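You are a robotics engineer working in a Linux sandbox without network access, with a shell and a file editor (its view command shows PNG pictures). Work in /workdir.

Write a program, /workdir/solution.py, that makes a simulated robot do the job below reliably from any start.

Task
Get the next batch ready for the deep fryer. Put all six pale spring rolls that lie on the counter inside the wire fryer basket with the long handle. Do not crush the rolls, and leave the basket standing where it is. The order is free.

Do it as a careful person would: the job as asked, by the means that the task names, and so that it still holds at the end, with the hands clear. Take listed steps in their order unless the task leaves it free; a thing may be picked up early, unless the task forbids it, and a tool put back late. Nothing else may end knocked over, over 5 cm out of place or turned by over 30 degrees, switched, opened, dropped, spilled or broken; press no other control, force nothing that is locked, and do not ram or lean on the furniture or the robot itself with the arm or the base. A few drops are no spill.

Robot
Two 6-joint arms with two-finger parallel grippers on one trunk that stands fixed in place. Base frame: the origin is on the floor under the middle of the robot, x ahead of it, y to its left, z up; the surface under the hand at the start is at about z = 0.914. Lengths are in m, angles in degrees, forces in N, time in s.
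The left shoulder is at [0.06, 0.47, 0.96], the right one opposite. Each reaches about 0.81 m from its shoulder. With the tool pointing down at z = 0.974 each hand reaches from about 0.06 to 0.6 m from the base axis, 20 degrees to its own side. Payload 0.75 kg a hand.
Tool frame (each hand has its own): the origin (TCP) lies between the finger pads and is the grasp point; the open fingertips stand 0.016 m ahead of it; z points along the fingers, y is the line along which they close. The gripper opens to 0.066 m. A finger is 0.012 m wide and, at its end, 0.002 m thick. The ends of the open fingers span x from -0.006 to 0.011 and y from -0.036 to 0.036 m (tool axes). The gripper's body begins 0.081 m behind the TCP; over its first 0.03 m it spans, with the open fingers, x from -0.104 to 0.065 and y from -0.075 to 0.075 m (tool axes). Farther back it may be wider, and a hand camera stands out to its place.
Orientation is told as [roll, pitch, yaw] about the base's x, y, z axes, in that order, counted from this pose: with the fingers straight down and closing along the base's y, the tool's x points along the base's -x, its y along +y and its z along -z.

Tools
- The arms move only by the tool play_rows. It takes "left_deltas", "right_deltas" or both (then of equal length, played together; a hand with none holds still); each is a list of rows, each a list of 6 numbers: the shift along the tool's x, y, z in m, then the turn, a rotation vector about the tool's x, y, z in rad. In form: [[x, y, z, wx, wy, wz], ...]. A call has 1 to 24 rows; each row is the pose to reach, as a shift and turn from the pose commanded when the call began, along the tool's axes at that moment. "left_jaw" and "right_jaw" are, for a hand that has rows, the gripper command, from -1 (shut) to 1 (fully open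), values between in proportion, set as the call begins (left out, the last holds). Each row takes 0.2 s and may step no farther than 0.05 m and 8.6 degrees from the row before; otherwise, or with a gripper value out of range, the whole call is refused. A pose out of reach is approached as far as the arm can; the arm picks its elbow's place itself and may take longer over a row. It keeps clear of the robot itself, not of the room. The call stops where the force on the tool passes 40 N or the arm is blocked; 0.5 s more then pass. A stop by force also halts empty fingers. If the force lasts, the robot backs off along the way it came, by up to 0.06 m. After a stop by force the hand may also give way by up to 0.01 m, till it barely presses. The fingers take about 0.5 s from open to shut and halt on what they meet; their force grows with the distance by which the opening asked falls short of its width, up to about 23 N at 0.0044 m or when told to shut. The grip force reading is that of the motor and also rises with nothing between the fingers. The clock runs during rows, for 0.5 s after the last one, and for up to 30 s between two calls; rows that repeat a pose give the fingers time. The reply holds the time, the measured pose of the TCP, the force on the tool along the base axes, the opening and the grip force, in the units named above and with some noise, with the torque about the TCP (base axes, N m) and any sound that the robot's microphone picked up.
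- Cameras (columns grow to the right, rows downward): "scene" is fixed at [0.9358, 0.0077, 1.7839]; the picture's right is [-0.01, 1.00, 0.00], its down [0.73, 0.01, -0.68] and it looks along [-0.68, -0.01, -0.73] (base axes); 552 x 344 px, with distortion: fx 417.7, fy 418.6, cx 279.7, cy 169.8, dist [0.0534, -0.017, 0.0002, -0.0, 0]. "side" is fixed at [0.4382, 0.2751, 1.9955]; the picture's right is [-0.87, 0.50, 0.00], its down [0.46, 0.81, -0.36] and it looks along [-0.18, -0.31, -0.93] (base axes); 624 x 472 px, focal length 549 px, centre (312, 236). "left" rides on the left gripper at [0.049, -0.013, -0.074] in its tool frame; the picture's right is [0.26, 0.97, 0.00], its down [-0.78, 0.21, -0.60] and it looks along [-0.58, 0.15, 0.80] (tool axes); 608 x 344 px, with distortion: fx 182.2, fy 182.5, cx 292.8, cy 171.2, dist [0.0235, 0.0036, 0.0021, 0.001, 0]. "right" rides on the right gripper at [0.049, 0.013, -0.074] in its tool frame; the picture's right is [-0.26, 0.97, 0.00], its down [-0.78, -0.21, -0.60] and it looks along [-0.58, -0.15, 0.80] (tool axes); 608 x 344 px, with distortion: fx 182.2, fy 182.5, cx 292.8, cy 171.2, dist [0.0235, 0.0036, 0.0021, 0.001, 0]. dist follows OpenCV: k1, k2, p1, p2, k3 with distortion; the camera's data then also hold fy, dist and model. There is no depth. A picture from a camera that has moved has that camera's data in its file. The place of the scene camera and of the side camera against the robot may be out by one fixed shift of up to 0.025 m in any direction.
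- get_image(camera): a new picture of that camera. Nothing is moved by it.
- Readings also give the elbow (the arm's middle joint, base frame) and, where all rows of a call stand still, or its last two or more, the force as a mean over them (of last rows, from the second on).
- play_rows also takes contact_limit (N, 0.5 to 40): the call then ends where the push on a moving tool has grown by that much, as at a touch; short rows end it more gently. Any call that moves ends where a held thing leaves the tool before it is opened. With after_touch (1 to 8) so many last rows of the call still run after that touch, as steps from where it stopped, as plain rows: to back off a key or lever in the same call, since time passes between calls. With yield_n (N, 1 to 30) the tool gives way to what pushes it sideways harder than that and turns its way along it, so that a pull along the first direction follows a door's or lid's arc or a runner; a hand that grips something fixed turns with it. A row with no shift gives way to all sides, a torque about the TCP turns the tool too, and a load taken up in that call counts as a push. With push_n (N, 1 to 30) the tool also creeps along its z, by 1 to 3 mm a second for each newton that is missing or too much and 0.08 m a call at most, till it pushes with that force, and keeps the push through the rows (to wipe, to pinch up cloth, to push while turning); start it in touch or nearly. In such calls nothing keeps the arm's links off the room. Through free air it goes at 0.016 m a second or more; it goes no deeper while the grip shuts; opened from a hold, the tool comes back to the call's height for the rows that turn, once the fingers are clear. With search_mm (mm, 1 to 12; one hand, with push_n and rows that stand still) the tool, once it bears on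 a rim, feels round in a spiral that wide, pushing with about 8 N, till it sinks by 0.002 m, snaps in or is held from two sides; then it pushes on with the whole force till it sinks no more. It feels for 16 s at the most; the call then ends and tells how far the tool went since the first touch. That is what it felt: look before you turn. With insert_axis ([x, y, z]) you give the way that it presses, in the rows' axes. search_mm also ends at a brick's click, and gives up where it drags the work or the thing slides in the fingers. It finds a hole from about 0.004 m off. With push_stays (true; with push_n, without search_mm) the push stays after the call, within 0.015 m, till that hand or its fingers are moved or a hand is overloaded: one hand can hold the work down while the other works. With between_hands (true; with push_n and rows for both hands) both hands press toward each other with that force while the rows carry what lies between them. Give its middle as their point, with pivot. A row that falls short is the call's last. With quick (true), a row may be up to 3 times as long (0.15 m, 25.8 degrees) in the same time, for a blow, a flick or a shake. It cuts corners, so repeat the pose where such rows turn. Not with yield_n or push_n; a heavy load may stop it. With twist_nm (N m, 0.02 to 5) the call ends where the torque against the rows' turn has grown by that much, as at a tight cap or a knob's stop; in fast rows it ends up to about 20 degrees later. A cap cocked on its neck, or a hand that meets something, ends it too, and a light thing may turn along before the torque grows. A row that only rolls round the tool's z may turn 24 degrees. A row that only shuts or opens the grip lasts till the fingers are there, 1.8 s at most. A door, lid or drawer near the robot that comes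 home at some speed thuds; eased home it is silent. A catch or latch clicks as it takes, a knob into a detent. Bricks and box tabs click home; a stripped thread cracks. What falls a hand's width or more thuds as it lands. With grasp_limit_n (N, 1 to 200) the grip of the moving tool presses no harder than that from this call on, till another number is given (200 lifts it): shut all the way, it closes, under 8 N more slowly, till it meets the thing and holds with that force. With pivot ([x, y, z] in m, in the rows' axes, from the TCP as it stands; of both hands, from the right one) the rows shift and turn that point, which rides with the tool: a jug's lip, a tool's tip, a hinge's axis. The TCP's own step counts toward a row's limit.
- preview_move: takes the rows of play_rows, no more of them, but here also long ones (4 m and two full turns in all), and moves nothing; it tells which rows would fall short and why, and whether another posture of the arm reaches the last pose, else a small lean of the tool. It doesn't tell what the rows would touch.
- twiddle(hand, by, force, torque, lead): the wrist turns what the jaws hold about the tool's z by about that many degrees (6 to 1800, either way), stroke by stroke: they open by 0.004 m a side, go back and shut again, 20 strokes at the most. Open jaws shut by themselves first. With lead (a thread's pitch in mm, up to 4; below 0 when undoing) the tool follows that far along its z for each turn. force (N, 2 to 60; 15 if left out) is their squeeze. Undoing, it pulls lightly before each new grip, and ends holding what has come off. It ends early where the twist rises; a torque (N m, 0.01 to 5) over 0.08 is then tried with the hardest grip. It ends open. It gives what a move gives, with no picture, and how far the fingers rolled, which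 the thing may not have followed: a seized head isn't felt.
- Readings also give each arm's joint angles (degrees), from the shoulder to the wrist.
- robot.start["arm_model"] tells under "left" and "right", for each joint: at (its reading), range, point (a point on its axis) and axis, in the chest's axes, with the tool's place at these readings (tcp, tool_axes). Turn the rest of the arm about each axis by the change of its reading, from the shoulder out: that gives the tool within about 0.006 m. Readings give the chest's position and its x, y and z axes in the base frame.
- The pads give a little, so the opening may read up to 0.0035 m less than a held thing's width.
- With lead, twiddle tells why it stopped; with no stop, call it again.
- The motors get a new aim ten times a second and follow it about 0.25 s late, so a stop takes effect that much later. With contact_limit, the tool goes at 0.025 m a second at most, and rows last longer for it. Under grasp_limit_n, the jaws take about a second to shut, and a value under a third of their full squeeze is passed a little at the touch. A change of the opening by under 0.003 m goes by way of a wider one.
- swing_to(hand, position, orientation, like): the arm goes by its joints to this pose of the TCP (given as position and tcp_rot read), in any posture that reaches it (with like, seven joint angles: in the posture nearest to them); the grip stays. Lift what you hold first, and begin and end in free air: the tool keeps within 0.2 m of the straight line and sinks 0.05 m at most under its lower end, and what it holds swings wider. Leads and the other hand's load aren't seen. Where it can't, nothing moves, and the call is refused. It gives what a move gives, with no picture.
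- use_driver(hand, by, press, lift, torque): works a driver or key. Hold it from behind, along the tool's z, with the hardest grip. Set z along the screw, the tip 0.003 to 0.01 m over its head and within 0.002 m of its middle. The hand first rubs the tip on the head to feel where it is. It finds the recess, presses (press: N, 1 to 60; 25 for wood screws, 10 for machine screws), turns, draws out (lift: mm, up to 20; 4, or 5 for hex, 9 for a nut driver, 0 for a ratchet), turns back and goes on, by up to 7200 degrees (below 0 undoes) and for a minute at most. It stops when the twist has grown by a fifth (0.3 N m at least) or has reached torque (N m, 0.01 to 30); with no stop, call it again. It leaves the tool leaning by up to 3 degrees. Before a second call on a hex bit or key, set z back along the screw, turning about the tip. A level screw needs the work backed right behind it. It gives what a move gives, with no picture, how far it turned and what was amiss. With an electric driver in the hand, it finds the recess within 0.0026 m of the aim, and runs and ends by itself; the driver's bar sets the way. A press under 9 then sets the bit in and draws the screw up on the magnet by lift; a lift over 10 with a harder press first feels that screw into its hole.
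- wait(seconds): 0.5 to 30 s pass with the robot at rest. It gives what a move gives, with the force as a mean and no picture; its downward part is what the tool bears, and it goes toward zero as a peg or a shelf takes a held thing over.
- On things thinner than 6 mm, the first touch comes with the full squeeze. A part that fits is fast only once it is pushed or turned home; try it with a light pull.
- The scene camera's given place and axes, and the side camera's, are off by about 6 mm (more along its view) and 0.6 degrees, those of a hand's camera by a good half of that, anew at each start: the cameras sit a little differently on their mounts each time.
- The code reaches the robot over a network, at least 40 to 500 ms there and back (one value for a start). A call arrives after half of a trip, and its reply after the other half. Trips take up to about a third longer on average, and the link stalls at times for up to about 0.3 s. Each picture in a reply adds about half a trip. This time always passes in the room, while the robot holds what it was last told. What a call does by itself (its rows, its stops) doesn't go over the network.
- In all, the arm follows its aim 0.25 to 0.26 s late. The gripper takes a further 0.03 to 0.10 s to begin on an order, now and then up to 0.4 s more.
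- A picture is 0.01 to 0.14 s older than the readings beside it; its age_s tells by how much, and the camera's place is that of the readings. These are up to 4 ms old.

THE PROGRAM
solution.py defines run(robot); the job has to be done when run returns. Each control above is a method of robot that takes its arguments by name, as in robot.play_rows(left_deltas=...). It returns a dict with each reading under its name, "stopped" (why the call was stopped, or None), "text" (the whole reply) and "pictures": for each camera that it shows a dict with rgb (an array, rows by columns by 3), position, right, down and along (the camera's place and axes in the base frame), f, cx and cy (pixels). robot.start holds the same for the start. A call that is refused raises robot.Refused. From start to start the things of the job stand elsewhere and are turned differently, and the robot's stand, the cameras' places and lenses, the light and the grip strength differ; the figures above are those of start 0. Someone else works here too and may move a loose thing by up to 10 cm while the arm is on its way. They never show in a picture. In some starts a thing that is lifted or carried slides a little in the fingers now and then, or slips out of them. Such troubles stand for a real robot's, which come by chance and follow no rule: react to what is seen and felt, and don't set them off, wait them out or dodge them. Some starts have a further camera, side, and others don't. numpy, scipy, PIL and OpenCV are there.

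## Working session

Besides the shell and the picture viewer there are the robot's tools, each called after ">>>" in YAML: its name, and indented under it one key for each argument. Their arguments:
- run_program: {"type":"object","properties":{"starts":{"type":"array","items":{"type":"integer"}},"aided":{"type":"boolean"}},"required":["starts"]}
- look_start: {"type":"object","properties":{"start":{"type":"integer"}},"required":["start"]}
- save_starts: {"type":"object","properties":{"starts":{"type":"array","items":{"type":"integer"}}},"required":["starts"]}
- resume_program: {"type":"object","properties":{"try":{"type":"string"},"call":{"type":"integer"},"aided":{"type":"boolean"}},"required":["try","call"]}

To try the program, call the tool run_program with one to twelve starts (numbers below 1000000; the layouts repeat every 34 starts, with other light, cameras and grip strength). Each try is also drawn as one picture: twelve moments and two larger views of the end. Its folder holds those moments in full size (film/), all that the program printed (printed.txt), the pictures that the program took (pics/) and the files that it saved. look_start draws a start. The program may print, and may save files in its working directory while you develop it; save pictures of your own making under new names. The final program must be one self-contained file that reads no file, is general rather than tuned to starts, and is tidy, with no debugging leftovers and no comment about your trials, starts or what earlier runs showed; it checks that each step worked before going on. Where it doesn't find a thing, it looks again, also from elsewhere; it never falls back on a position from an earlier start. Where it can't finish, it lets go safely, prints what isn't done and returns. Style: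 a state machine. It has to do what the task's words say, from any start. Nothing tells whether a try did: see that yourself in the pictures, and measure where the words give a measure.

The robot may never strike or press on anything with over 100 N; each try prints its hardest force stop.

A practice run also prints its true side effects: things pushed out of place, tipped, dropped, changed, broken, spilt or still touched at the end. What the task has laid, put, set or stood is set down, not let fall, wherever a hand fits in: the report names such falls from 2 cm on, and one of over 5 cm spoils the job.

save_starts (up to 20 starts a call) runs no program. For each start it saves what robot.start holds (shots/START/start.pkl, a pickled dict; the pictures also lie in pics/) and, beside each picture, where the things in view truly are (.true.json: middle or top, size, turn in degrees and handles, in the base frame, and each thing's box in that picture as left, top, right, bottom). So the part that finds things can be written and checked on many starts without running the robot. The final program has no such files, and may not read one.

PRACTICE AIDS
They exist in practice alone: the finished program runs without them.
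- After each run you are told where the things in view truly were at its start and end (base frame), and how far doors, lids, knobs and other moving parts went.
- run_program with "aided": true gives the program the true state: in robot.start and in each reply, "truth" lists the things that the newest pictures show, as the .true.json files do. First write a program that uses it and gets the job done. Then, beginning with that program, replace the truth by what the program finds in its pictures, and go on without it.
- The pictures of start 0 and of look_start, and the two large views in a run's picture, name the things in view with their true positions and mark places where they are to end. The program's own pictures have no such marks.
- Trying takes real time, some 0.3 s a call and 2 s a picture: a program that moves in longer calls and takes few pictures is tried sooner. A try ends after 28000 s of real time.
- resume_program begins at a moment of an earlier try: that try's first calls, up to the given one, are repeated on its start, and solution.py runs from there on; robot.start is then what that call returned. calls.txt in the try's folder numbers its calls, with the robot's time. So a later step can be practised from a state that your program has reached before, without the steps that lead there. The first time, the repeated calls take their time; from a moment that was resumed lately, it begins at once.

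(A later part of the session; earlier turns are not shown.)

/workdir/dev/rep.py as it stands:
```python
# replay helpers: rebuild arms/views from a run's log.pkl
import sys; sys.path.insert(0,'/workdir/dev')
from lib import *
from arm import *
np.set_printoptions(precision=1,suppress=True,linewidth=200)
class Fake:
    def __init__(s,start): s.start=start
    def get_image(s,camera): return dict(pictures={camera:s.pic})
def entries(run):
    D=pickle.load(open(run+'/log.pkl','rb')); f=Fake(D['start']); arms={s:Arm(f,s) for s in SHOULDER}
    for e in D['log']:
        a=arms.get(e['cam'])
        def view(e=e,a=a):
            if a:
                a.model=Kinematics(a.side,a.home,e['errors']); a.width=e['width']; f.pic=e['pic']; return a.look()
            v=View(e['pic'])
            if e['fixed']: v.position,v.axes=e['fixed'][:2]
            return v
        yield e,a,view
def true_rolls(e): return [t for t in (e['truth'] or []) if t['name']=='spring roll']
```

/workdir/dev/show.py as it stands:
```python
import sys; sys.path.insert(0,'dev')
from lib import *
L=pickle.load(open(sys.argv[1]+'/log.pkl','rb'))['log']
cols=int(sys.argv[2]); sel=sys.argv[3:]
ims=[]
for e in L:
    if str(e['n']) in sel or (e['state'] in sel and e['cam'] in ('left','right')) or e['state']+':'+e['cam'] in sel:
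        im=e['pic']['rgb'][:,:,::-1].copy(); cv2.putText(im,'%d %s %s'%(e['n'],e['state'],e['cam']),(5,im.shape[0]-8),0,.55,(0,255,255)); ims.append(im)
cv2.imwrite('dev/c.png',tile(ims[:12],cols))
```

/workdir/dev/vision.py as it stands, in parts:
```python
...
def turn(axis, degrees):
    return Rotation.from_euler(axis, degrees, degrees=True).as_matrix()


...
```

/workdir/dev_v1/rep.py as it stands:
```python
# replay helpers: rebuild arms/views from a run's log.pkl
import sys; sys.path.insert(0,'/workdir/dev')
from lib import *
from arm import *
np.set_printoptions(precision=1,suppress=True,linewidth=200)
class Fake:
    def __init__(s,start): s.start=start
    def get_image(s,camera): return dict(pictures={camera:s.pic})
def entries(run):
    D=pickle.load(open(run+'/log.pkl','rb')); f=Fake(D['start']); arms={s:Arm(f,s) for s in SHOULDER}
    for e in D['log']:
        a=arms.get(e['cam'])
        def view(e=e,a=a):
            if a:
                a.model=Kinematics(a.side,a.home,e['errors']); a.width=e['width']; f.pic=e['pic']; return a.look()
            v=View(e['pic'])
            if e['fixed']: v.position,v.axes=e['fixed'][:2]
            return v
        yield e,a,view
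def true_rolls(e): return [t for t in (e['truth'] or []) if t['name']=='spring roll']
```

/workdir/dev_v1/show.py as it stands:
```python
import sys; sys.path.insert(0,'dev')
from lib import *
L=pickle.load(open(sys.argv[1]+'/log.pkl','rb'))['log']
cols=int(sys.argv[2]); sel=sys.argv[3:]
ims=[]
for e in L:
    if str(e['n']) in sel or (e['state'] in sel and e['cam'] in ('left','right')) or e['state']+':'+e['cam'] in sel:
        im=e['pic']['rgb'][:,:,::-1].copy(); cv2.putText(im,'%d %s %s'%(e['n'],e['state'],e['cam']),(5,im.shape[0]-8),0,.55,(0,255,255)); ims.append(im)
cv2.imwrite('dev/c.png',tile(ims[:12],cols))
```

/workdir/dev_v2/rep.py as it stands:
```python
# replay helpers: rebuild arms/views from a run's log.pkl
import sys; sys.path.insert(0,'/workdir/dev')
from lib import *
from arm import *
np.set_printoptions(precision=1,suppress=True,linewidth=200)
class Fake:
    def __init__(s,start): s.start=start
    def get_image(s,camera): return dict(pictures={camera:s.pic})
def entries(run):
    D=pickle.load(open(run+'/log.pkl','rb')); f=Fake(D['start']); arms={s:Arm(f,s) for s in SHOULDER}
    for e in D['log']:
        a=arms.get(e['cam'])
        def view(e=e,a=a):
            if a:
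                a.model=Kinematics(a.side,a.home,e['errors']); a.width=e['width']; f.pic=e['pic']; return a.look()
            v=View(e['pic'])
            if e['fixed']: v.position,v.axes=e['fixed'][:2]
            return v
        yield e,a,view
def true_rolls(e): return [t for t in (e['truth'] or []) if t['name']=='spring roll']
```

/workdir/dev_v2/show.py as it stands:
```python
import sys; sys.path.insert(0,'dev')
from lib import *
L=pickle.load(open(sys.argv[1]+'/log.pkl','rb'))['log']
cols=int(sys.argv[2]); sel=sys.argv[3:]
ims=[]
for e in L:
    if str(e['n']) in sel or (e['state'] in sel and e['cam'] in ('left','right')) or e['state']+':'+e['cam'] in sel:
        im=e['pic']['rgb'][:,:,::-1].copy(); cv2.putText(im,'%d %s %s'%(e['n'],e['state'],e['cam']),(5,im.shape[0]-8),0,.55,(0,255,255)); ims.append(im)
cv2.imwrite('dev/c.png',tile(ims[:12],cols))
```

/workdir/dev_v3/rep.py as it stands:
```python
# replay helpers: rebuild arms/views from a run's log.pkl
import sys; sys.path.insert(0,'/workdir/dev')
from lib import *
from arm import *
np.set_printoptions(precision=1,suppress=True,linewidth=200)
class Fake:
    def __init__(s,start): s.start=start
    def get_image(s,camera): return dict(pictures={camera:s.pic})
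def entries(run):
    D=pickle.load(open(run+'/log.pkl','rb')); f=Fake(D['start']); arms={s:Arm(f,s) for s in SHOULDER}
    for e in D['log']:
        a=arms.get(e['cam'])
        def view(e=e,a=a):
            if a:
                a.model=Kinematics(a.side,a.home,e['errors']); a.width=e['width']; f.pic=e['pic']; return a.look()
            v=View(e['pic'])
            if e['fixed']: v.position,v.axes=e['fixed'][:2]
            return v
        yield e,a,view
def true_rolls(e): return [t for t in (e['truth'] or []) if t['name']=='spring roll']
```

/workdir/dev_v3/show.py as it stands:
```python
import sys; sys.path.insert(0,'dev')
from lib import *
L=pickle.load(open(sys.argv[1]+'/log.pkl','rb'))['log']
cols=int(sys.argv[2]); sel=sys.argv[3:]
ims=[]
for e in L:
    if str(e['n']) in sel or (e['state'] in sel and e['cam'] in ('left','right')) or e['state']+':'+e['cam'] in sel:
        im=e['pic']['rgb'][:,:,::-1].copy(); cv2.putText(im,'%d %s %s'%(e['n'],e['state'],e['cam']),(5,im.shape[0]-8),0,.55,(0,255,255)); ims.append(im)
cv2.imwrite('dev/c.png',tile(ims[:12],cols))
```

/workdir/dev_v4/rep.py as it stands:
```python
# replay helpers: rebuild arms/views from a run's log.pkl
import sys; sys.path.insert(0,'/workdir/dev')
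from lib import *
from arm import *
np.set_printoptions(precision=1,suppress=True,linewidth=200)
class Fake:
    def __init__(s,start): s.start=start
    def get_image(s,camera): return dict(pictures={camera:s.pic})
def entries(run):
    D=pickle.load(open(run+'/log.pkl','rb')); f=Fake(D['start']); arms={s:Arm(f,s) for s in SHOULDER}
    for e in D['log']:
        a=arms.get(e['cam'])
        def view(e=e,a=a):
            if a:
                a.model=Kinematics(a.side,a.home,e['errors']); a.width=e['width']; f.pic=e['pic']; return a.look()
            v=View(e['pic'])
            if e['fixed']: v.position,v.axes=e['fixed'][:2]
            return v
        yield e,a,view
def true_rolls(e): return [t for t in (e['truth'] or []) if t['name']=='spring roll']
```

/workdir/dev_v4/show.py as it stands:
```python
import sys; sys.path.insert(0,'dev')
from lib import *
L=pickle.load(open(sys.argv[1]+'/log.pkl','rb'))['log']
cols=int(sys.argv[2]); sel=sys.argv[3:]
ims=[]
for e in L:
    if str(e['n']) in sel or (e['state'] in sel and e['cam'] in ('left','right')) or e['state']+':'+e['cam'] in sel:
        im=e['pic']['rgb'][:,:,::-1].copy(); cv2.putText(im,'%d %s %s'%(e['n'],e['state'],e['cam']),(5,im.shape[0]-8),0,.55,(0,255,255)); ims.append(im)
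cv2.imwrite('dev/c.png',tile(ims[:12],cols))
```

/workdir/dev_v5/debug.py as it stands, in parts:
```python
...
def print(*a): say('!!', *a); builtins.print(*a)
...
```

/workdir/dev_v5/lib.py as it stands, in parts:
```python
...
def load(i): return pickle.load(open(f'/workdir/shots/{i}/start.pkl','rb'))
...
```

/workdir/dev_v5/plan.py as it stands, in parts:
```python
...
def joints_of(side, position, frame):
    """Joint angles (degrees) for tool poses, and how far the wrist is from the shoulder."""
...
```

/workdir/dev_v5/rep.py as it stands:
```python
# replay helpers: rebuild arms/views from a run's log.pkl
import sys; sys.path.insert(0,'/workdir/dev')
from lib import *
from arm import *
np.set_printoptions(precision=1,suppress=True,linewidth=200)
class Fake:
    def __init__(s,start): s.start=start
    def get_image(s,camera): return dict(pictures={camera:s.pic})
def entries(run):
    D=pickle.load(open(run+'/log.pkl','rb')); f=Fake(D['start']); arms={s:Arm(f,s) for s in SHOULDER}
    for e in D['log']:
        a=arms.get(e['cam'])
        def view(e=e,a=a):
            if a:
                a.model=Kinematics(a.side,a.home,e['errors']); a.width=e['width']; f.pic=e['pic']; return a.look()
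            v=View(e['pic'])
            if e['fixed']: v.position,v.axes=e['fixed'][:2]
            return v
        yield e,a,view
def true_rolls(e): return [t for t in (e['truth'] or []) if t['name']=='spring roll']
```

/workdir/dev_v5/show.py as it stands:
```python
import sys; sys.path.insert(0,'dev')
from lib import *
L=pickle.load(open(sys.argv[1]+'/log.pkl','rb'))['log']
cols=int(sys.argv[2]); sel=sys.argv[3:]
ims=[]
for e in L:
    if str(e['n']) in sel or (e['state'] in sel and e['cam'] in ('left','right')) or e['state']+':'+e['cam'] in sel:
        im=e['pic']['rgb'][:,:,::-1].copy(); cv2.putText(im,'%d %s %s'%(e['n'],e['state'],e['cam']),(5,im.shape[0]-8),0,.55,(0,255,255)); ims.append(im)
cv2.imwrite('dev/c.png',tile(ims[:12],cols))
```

>>> resume_program:
  try: "025_start56"
  call: 191
  aided: true

```text
start 56: the program ran to its end; ended at 378 s after 1 calls; force stops 0; side effects: spring roll is still touched; spring roll was let fall 3 cm into its place; picture: runs/027_start56/film.png
truly, at the start (base frame, m): spring roll middle [0.482, -0.153, 0.926], turned 168.0 degrees; fryer basket top [0.345, 0.016, 0.918], turned 88.0 degrees; spring roll middle [0.4, -0.24, 0.925], turned 173.0 degrees; spring roll middle [0.28, -0.295, 0.926], turned 156.0 degrees; spring roll middle [0.452, 0.178, 0.926], turned 21.0 degrees; spring roll middle [0.37, 0.21, 0.926], turned -90.0 degrees; spring roll middle [0.286, 0.232, 0.927], turned 169.0 degrees; tea towel middle [0.349, 0.41, 0.917], its own corners [[0.254, 0.272, 0.915], [0.26, 0.271, 0.917], [0.26, 0.281, 0.918], [0.257, 0.283, 0.919]], 26% lying open; raw chicken nugget middle [0.55, -0.47, 0.933], turned -89.0 degrees; trivet middle [0.39, 0.72, 0.923], turned -90.0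 degrees; kitchen scale tare button middle [0.519, 0.275, 0.933], slid to -0.0 (shut 0.0, open 0.002); raw chicken nugget middle [0.592, -0.504, 0.933], turned -93.0 degrees; raw chicken nugget middle [0.592, -0.436, 0.933], turned 94.0 degrees; dinner plate middle [0.615, -0.47, 0.926], turned -90.0 degrees; kitchen scale middle [0.605, 0.33, 0.923], turned -90.0 degrees; raw chicken nugget middle [0.641, -0.505, 0.932], turned 87.0 degrees
truly, at the end (base frame, m): spring roll middle [0.404, 0.014, 0.93], turned -95.0 degrees; fryer basket top [0.345, 0.016, 0.918], turned 88.0 degrees; spring roll middle [0.309, 0.032, 0.929], turned -93.0 degrees; spring roll middle [0.376, 0.021, 0.933], turned 86.0 degrees; spring roll middle [0.452, 0.178, 0.926], turned 21.0 degrees; spring roll middle [0.373, 0.21, 0.98], turned -90.0 degrees; spring roll middle [0.348, 0.024, 0.931], turned 86.0 degrees; kitchen scale tare button middle [0.519, 0.275, 0.933], slid to -0.0 (shut 0.0, open 0.002); fryer basket middle [0.447, 0.012, 0.995], turned 88.0 degrees; tea towel middle [0.349, 0.41, 0.917], its own corners [[0.254, 0.272, 0.915], [0.26, 0.271, 0.917], [0.26, 0.281, 0.918], [0.257, 0.283, 0.919]], 26% lying open; kitchen scale middle [0.605, 0.33, 0.923], turned -90.0 degrees; raw chicken nugget middle [0.55, -0.47, 0.933], turned -89.0 degrees; raw chicken nugget middle [0.592, -0.504, 0.933], turned -93.0 degrees; raw chicken nugget middle [0.592, -0.436, 0.933], turned 94.0 degrees; dinner plate middle [0.615, -0.47, 0.926], turned -90.0 degrees; raw chicken nugget middle [0.641, -0.505, 0.932], turned 87.0 degrees
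truly, parts that move: kitchen scale tare button slides from 0 (shut) to 2 (open) mm: -0 at the start, -0 to -0 on the way, -0 at the end; left cupboard door turns from 0 (shut) to 108 (open) degrees: 0 at the start, 0 to 0 on the way, 0 at the end
```

>>> resume_program:
  try: "025_start56"
  call: 197
  aided: true

```text
start 56: the program ran to its end; ended at 392 s after 1 calls; force stops 0; side effects: spring roll was dropped, not set down; spring roll was let fall 3 cm into its place; spring roll was let fall 10 cm into its place; picture: runs/028_start56/film.png
truly, at the start (base frame, m): spring roll middle [0.482, -0.153, 0.926], turned 168.0 degrees; fryer basket top [0.345, 0.016, 0.918], turned 88.0 degrees; spring roll middle [0.4, -0.24, 0.925], turned 173.0 degrees; spring roll middle [0.28, -0.295, 0.926], turned 156.0 degrees; spring roll middle [0.452, 0.178, 0.926], turned 21.0 degrees; spring roll middle [0.37, 0.21, 0.926], turned -90.0 degrees; spring roll middle [0.286, 0.232, 0.927], turned 169.0 degrees; tea towel middle [0.349, 0.41, 0.917], its own corners [[0.254, 0.272, 0.915], [0.26, 0.271, 0.917], [0.26, 0.281, 0.918], [0.257, 0.283, 0.919]], 26% lying open; raw chicken nugget middle [0.55, -0.47, 0.933], turned -89.0 degrees; trivet middle [0.39, 0.72, 0.923], turned -90.0 degrees; kitchen scale tare button middle [0.519, 0.275, 0.933], slid to -0.0 (shut 0.0, open 0.002); raw chicken nugget middle [0.592, -0.504, 0.933], turned -93.0 degrees; raw chicken nugget middle [0.592, -0.436, 0.933], turned 94.0 degrees; dinner plate middle [0.615, -0.47, 0.926], turned -90.0 degrees; kitchen scale middle [0.605, 0.33, 0.923], turned -90.0 degrees; raw chicken nugget middle [0.641, -0.505, 0.932], turned 87.0 degrees
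truly, at the end (base frame, m): spring roll middle [0.404, 0.014, 0.93], turned -96.0 degrees; fryer basket top [0.345, 0.016, 0.918], turned 88.0 degrees; spring roll middle [0.309, 0.032, 0.929], turned -93.0 degrees; spring roll middle [0.378, 0.019, 0.933], turned 84.0 degrees; spring roll middle [0.452, 0.178, 0.926], turned 21.0 degrees; spring roll middle [0.341, 0.027, 0.955], turned 121.0 degrees; spring roll middle [0.348, 0.024, 0.931], turned 86.0 degrees; fryer basket middle [0.447, 0.012, 0.995], turned 88.0 degrees; raw chicken nugget middle [0.55, -0.47, 0.933], turned -89.0 degrees; raw chicken nugget middle [0.592, -0.504, 0.933], turned -93.0 degrees; raw chicken nugget middle [0.592, -0.436, 0.933], turned 94.0 degrees; kitchen scale tare button middle [0.519, 0.275, 0.933], slid to -0.0 (shut 0.0, open 0.002); dinner plate middle [0.615, -0.47, 0.926], turned -90.0 degrees; raw chicken nugget middle [0.641, -0.505, 0.932], turned 87.0 degrees; raw chicken nugget middle [0.64, -0.436, 0.933], turned -87.0 degrees
truly, parts that move: kitchen scale tare button slides from 0 (shut) to 2 (open) mm: -0 at the start, -0 to -0 on the way, -0 at the end
```

>>> resume_program:
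  try: "025_start56"
  call: 222
  aided: true

```text
start 56: the program ran to its end; ended at 437 s after 1 calls; force stops 0; side effects: spring roll is still touched; spring roll was dropped, not set down; spring roll was let fall 3 cm into its place; spring roll was let fall 10 cm into its place; picture: runs/029_start56/film.png
truly, at the start (base frame, m): spring roll middle [0.482, -0.153, 0.926], turned 168.0 degrees; fryer basket top [0.345, 0.016, 0.918], turned 88.0 degrees; spring roll middle [0.4, -0.24, 0.925], turned 173.0 degrees; spring roll middle [0.28, -0.295, 0.926], turned 156.0 degrees; spring roll middle [0.452, 0.178, 0.926], turned 21.0 degrees; spring roll middle [0.37, 0.21, 0.926], turned -90.0 degrees; spring roll middle [0.286, 0.232, 0.927], turned 169.0 degrees; tea towel middle [0.349, 0.41, 0.917], its own corners [[0.254, 0.272, 0.915], [0.26, 0.271, 0.917], [0.26, 0.281, 0.918], [0.257, 0.283, 0.919]], 26% lying open; raw chicken nugget middle [0.55, -0.47, 0.933], turned -89.0 degrees; trivet middle [0.39, 0.72, 0.923], turned -90.0 degrees; kitchen scale tare button middle [0.519, 0.275, 0.933], slid to -0.0 (shut 0.0, open 0.002); raw chicken nugget middle [0.592, -0.504, 0.933], turned -93.0 degrees; raw chicken nugget middle [0.592, -0.436, 0.933], turned 94.0 degrees; dinner plate middle [0.615, -0.47, 0.926], turned -90.0 degrees; kitchen scale middle [0.605, 0.33, 0.923], turned -90.0 degrees; raw chicken nugget middle [0.641, -0.505, 0.932], turned 87.0 degrees
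truly, at the end (base frame, m): spring roll middle [0.404, 0.014, 0.93], turned -96.0 degrees; fryer basket top [0.345, 0.016, 0.918], turned 88.0 degrees; spring roll middle [0.309, 0.032, 0.929], turned -93.0 degrees; spring roll middle [0.378, 0.019, 0.933], turned 84.0 degrees; spring roll middle [0.327, 0.025, 1.07], turned 88.0 degrees; spring roll middle [0.341, 0.027, 0.955], turned 121.0 degrees; spring roll middle [0.348, 0.024, 0.931], turned 86.0 degrees; fryer basket middle [0.447, 0.012, 0.995], turned 88.0 degrees; kitchen scale tare button middle [0.519, 0.275, 0.933], slid to -0.0 (shut 0.0, open 0.002); raw chicken nugget middle [0.55, -0.47, 0.933], turned -89.0 degrees; raw chicken nugget middle [0.592, -0.504, 0.933], turned -93.0 degrees; raw chicken nugget middle [0.592, -0.436, 0.933], turned 94.0 degrees; tea towel middle [0.349, 0.41, 0.917], its own corners [[0.254, 0.272, 0.915], [0.26, 0.271, 0.917], [0.26, 0.281, 0.918], [0.257, 0.283, 0.919]], 26% lying open; dinner plate middle [0.615, -0.47, 0.926], turned -90.0 degrees; raw chicken nugget middle [0.641, -0.505, 0.932], turned 87.0 degrees; raw chicken nugget middle [0.64, -0.436, 0.933], turned -87.0 degrees
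truly, parts that move: kitchen scale tare button slides from 0 (shut) to 2 (open) mm: -0 at the start, -0 to -0 on the way, -0 at the end
```

```bash
cd /workdir && python3 - <<'E'
import pickle, numpy as np
D=pickle.load(open('runs/025_start56/log.pkl','rb'))
for m in D['moves']:
    r=m['reply']
    if 204<=m['n']<=230: s='left'; print(m['n'],m['state'],len(m['kw'].get(s+'_deltas',[])),r[s+'_position'],r[s+'_contact_force'],r[s+'_width'],r[s+'_grasp_force'])
E
python3 dev/show.py runs/025_start56 3 196 207 218 221 230
```

```text
205 grasp 3 [0.4747, 0.1835, 0.9824] [-3.0, 2.6, 2.5] 0.0658 0.1
206 grasp 4 [0.4763, 0.1835, 0.9633] [24.4, -16.1, 2.9] 0.0658 0.0
208 grasp 4 [0.4717, 0.1853, 0.9396] [20.6, -12.8, 1.8] 0.0658 0.1
209 grasp 6 [0.473, 0.1856, 0.9288] [12.3, -7.4, 19.9] 0.066 0.3
210 grasp 5 [0.4719, 0.1882, 0.9287] [-5.8, 4.3, 13.1] 0.0565 5.3
211 grasp 3 [0.4719, 0.1882, 0.9287] [3.8, -0.3, 15.1] 0.0565 5.5
212 grasp 3 [0.4718, 0.1884, 0.9287] [11.7, -5.2, 15.8] 0.0559 3.6
213 grasp 3 [0.4717, 0.1887, 0.9288] [6.2, -1.2, 9.0] 0.0532 4.7
214 grasp 3 [0.4717, 0.1886, 0.9288] [8.1, -2.5, 10.0] 0.0441 4.2
215 grasp 3 [0.4716, 0.1882, 0.929] [1.1, 0.3, 1.8] 0.0315 1.3
216 grasp 3 [0.4711, 0.186, 0.9292] [3.0, -1.8, -1.3] 0.0236 4.3
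218 grasp 7 [0.4788, 0.1845, 0.9914] [-21.3, 12.2, -7.7] 0.0236 4.6
219 carry 24 [0.327, 0.0462, 1.0709] [-1.9, 4.2, 2.1] 0.0236 4.0
220 carry 1 [0.327, 0.046, 1.0706] [-0.4, 2.7, 2.5] 0.0236 4.4
223 set_down 5 [0.3325, 0.034, 1.0233] [-5.6, 10.5, -3.2] 0.0236 3.6
224 set_down 3 [0.3307, 0.0385, 0.9925] [0.9, -3.0, 6.3] 0.0236 4.4
225 set_down 3 [0.3318, 0.0343, 0.9756] [-6.1, 10.6, 3.0] 0.0234 3.8
226 set_down 4 [0.333, 0.0337, 0.9696] [-7.5, 9.7, 9.7] 0.0232 3.7
227 set_down 2 [0.3334, 0.0332, 0.9671] [-0.2, -0.6, 11.3] 0.0421 0.0
228 set_down 5 [0.3332, 0.0354, 0.9915] [4.5, -8.5, -4.8] 0.0423 0.0
229 set_down 4 [0.3272, 0.0443, 1.0684] [7.7, -11.9, 1.1] 0.0423 0.0
230 set_down 2 [0.3269, 0.0447, 1.0693] [10.1, -17.0, 4.1] 0.066 0.0
```

View /workdir/dev/c.png

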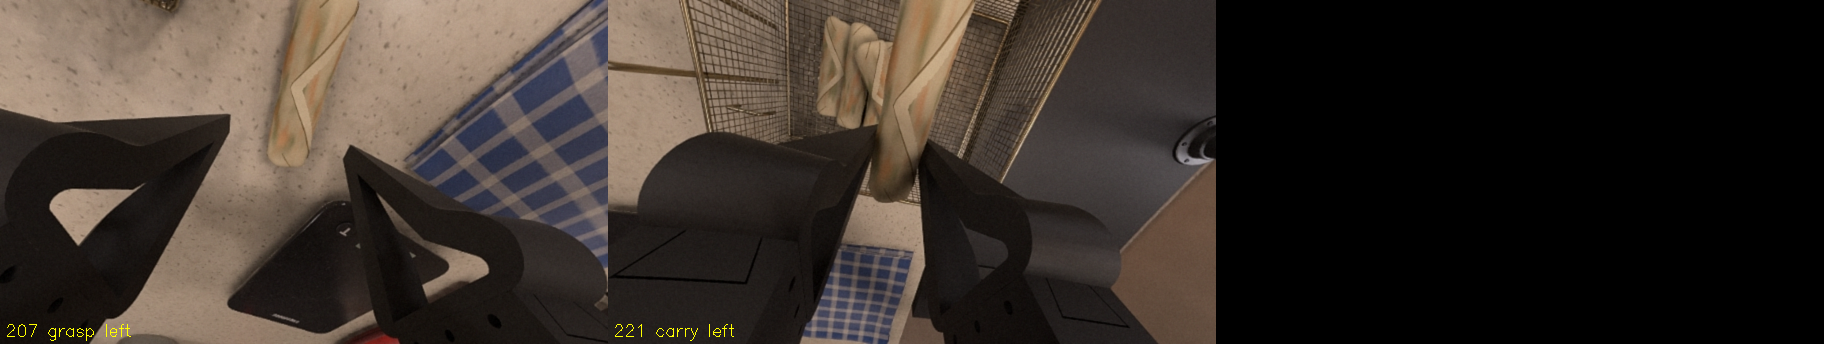

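>>> resume_program:
  try: "025_start56"
  call: 226
  aided: true

```text
start 56: the program ran to its end; ended at 443 s after 1 calls; force stops 0; side effects: spring roll broken; spring roll is still touched; spring roll is still touched; spring roll was dropped, not set down; spring roll was let fall 3 cm into its place; spring roll was let fall 10 cm into its place; picture: runs/030_start56/film.png
truly, at the start (base frame, m): spring roll middle [0.482, -0.153, 0.926], turned 168.0 degrees; fryer basket top [0.345, 0.016, 0.918], turned 88.0 degrees; spring roll middle [0.4, -0.24, 0.925], turned 173.0 degrees; spring roll middle [0.28, -0.295, 0.926], turned 156.0 degrees; spring roll middle [0.452, 0.178, 0.926], turned 21.0 degrees; spring roll middle [0.37, 0.21, 0.926], turned -90.0 degrees; spring roll middle [0.286, 0.232, 0.927], turned 169.0 degrees; tea towel middle [0.349, 0.41, 0.917], its own corners [[0.254, 0.272, 0.915], [0.26, 0.271, 0.917], [0.26, 0.281, 0.918], [0.257, 0.283, 0.919]], 26% lying open; raw chicken nugget middle [0.55, -0.47, 0.933], turned -89.0 degrees; trivet middle [0.39, 0.72, 0.923], turned -90.0 degrees; kitchen scale tare button middle [0.519, 0.275, 0.933], slid to -0.0 (shut 0.0, open 0.002); raw chicken nugget middle [0.592, -0.504, 0.933], turned -93.0 degrees; raw chicken nugget middle [0.592, -0.436, 0.933], turned 94.0 degrees; dinner plate middle [0.615, -0.47, 0.926], turned -90.0 degrees; kitchen scale middle [0.605, 0.33, 0.923], turned -90.0 degrees; raw chicken nugget middle [0.641, -0.505, 0.932], turned 87.0 degrees
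truly, at the end (base frame, m): spring roll middle [0.405, 0.014, 0.93], turned -96.0 degrees; fryer basket top [0.345, 0.016, 0.918], turned 88.0 degrees; spring roll middle [0.31, 0.032, 0.928], turned -93.0 degrees; spring roll middle [0.379, 0.018, 0.931], turned 85.0 degrees; spring roll middle [0.332, 0.013, 0.966], turned 89.0 degrees; spring roll middle [0.343, 0.026, 0.947], turned 120.0 degrees; spring roll middle [0.349, 0.024, 0.929], turned 86.0 degrees; fryer basket middle [0.447, 0.012, 0.995], turned 88.0 degrees; kitchen scale tare button middle [0.519, 0.275, 0.933], slid to -0.0 (shut 0.0, open 0.002); raw chicken nugget middle [0.55, -0.47, 0.933], turned -89.0 degrees; tea towel middle [0.349, 0.41, 0.917], its own corners [[0.254, 0.272, 0.915], [0.26, 0.271, 0.917], [0.26, 0.281, 0.918], [0.257, 0.283, 0.919]], 26% lying open; raw chicken nugget middle [0.592, -0.504, 0.933], turned -93.0 degrees; raw chicken nugget middle [0.592, -0.436, 0.933], turned 94.0 degrees; dinner plate middle [0.615, -0.47, 0.926], turned -90.0 degrees; kitchen scale middle [0.605, 0.33, 0.923], turned -90.0 degrees; raw chicken nugget middle [0.641, -0.505, 0.932], turned 87.0 degrees
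truly, parts that move: kitchen scale tare button slides from 0 (shut) to 2 (open) mm: -0 at the start, -0 to -0 on the way, -0 at the end
```

```bash
cd /workdir; cat dev/x_force.py; head -c 1500 dev/t_force.py
```

```text
_g=Job.grasp
def _grasp(self):
    global GRIP_FORCE
    GRIP_FORCE=[6,8,10,13,17,25][len(self.laid)]; print('GRIP',GRIP_FORCE)
    return _g(self)
Job.grasp=_grasp
from rep import *
rows=[]
for run in sys.argv[1:]:
    D=pickle.load(open(run+'/log.pkl','rb'))
    for m in D['moves']:
        r=m['reply']; side='left' if 'left_deltas' in m['kw'] or m['kw'].get('hand')=='left' else 'right'
        fr=turn('xyz',r[side+'_tcp_rot'])*[-1,1,-1]; q,reach=joints_of(side,np.array(r[side+'_position']),fr)
        rows.append((reach,np.linalg.norm(r[side+'_contact_force']),q[2],q[4]))
rows=np.array(rows)
for lo in np.r_[.3,.4,.45,.5,.53,np.arange(.55,.61,.005)]:
    hi=lo+(.005 if lo>=.549 else {.3:.1,.4:.05,.45:.05,.5:.03,.53:.02}[round(lo,2)])
    s=rows[(rows[:,0]>=lo)&(rows[:,0]<hi)]
    if len(s): print('%.3f n=%3d  F median %.0f p90 %.0f max %.0f'%(lo,len(s),np.median(s[:,1]),np.percentile(s[:,1],90),s[:,1].max()))
```

```bash
cd /workdir
cat > dev/t_touch.py <<'E'
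from rep import *
import re
def push(m):
    r=m['reply']; side='left' if 'left_deltas' in m['kw'] else 'right'
    p=np.array(r[side+'_position'])-SHOULDER[side]; F=np.array(r[side+'_contact_force']); T=np.array(r[side+'_ft_torque'])
    fr=turn('xyz',r[side+'_tcp_rot'])*[-1,1,-1]; q,reach=joints_of(side,np.array(r[side+'_position']),fr)
    ax=np.array([np.sin(np.radians(q[0])),-np.cos(np.radians(q[0])),0]); t=np.cross(ax,p); rad=np.linalg.norm(t)
    return F@t/rad,(np.cross(p,F)+T)@ax/rad,F[2],q
A=[]
for run in sys.argv[1:]:
    M=pickle.load(open(run+'/log.pkl','rb'))['moves']; out=[]
    for k,m in enumerate(M):
        if m['state']=='set_down' and M[k-1]['state']!='set_down' and all(x['state']=='set_down' for x in M[k:k+5]):
            v=np.array([push(x)[:3] for x in M[k:k+5]]); A.append(v); out.append(' '.join('%.0f'%a for a in v[:,1]))
    print(run[5:],' | '.join(out))
A=np.array(A)
for j,n in enumerate(['tangent','shoulder','Fz']):
    print(n,'mean',A[:,:,j].mean(0),'std',A[:,:,j].std(0),'diff to first: std',(A[:,:,j]-A[:,:1,j]).std(0),'max',(A[:,:,j]-A[:,:1,j]).max(0))
E
python3 dev/t_touch.py runs/019* runs/020* runs/025*; grep -h "laid" runs/02[01345]*/trace.txt | grep -o "[0-9]*/-\?[0-9]*" | cut -d/ -f2 | sort -n | uniq -c | tr '\n' ';' | sed 's/  */ /g'
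```

```text
019_start117 -1 4 2 2 -1 | 5 -4 4 3 -3 | -0 -0 -0 1 2 | 3 2 0 6 -0 | 3 5 -1 7 5 | 6 -1 -0 3 3
019_start152 5 -2 -1 5 2 | -2 -0 -1 5 -4 | -2 4 5 6 1 | 3 5 -4 -1 2 | -3 5 5 2 1 | -4 2 -3 3 -2
019_start189 -2 1 6 3 3 | 1 -2 -2 5 -1 | -1 1 3 -2 -2 | 5 -2 2 1 -1 | -1 1 2 3 0 | 2 3 0 6 1
019_start229 4 -2 6 4 -0 | 1 4 1 1 4 | 3 6 -7 -5 -2 | -3 5 3 -4 -2 | -7 -1 1 -6 -6 | -2 -4 -1 3 -2
019_start271 4 4 -1 6 -0 | -6 3 -4 1 2 | -3 -3 4 6 -1 | 6 2 1 -1 1 | 5 -3 4 6 3 | 1 5 -2 3 -1
019_start276 4 4 2 -2 -1 | -1 1 3 -3 -2 | -1 1 3 3 0 | 1 -0 -4 6 -1 | 5 -0 0 3 1 | -2 5 -2 6 1
019_start329 -1 2 5 5 -2 | -3 -1 6 5 -4 | 2 6 -2 -4 0 | 5 6 -2 -4 -5 | -3 5 1 -1 -1 | 6 -5 2 2 -4
019_start371 3 -2 1 5 -1 | 5 -2 2 -3 0 | -5 0 5 6 -1 | 3 5 -3 2 3 | 5 -4 -3 2 5 | 1 -2 3 6 1
019_start386 5 -4 -3 -1 -2 | -2 3 -5 -3 0 | 1 3 -4 -3 4 | 2 -3 0 -3 4 | -2 5 5 -1 1 | 4 5 5 -3 -2
019_start410 2 1 4 5 4 | -0 5 -2 2 0 | 2 4 3 0 0 | -4 1 5 5 2 | -1 -4 -4 2 2 | -5 4 -3 0 -1
020_start1865 4 4 -2 5 -1 | -1 5 -4 -1 -6 | -1 7 2 3 7 | -3 -5 -3 -5 0 | 2 -6 6 -6 -1 | -4 -2 5 -7 -6
020_start18936 -0 5 2 3 0 | 4 4 -3 -3 1 | -1 -4 3 3 2 | -3 5 6 -3 -2 | 4 5 4 -1 -1 | 2 -5 5 -6 -4
020_start224669 -2 -2 1 -1 2 | -3 -3 -1 5 2 | -2 4 -1 2 -3 | 7 -5 6 1 -2 | -3 -5 4 -7 -2 | 3 2 -0 -0 1
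020_start302659 4 4 3 3 -1 | 4 1 -2 4 2 | 3 4 6 3 0 | 4 -6 -7 2 2 | 3 1 -0 -0 3 | -2 -8 -6 4 3
020_start37995 5 -1 3 3 4 | -1 4 5 2 0 | 0 -3 4 -0 -2 | 6 -7 -7 7 -3 | -4 -0 5 8 -0 | -1 5 -0 4 5
020_start537151 6 -1 -3 1 1 | 5 -1 -3 -1 3 | -5 5 2 -2 2 | -3 5 1 0 3 | 3 5 -2 1 1 | 4 4 5 -1 1
020_start697789 3 5 -0 2 2 | 6 -4 -3 1 -5 | 1 -4 5 4 1 | -5 1 -5 6 -5 | 5 7 1 6 1 | -4 -3 2 2 5
020_start760319 5 -4 -5 -2 -4 | -6 7 -2 -1 -3 | -2 4 6 -0 4 | 4 -6 2 1 3 | 1 4 -2 3 -4 | 5 -3 1 1 -1
020_start767404 5 -5 4 2 1 | 3 4 -3 1 -1 | -5 4 3 3 -3 | 1 6 3 1 2 | 2 4 4 -1 -0 | -2 -2 4 -2 4
020_start860076 5 -3 -2 1 0 | -1 4 4 -3 3 | -3 3 -1 4 -2 | 6 0 -3 -1 -2 | -7 -0 -4 4 -2 | 0 1 -2 -0 5
020_start871630 -4 1 4 6 -2 | -4 -6 6 2 1 | -3 -3 -1 3 0 | 0 0 4 -2 3 | 6 -0 -4 7 3 | -5 5 4 -2 -2
020_start882982 -1 -1 1 4 4 | -2 -1 -1 -1 4 | 0 4 4 4 -1 | 6 -2 -1 -1 2 | -5 -0 5 -3 -2 | -6 6 1 1 3
025_start46 6 3 -1 -4 -3 | 5 4 -4 -1 -3 | 3 -1 -3 -2 2 | -5 1 5 -1 -1 | -2 1 3 1 4
025_start48 5 -6 -0 -1 1 | 2 1 -4 0 1 | -5 4 6 -4 -4 | -6 4 3 4 4 | 6 4 -6 4 -2 | -5 3 4 4 0
025_start54 5 -4 1 -5 -4 | -5 1 4 5 2 | -1 -5 -4 -3 -2 | 3 5 -5 -0 -1 | 5 1 -6 3 5 | -1 -1 -2 5 2
025_start55 -2 2 4 3 1 | 6 -5 -1 1 1 | 4 5 -3 -2 0 | -6 -3 5 2 -5 | 4 3 4 1 -0 | -1 1 -2 -3 1
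025_start56 -1 7 -5 2 -2 | 0 5 -6 1 -4 | 1 -1 1 2 1 | 1 7 -7 -4 6 | -2 5 3 10 11
025_start60 0 -3 4 -1 2 | 4 6 0 2 -1 | 5 6 -2 -4 2 | 4 -5 4 4 -2 | 4 -3 6 -1 1
025_start63 6 2 -1 1 -1 | 2 5 -2 -6 -2 | 5 5 0 -5 -4 | -3 5 -6 5 -1 | 5 -6 -1 4 4
025_start66 5 5 3 5 1 | 0 1 -1 0 1 | 1 3 4 -0 0 | 4 4 -4 -3 1
tangent mean [0.9 1.1 0.6 1.2 0.2] std [4.  4.1 3.8 3.7 3.1] diff to first: std [0.  6.1 6.1 5.6 4.9] max [ 0.  14.1 11.9 13.1 13. ]
shoulder mean [0.8 1.  0.5 1.1 0.2] std [3.6 3.8 3.5 3.4 2.8] diff to first: std [0.  5.6 5.6 5.1 4.4] max [ 0.  12.7 10.9 12.2 13.3]
Fz mean [-0.3  0.5  0.3  1.2  0.3] std [5.3 4.9 4.1 3.7 3.1] diff to first: std [0.  7.7 7.4 6.6 5.9] max [ 0.  16.8 15.1 16.5 14.5]
 1 -26; 2 -24; 1 -23; 6 -22; 4 -21; 1 -20; 2 -19; 1 -18; 7 -15; 8 -14; 7 -13; 2 -12; 3 -11; 10 -10; 18 -9; 17 -8; 14 -7; 13 -6; 12 -5; 6 -4; 18 -3; 17 -2; 99 -1; 17 -0; 327 0; 146 1; 27 2; 12 3; 8 4; 4 5; 2 6; 1 7;
```

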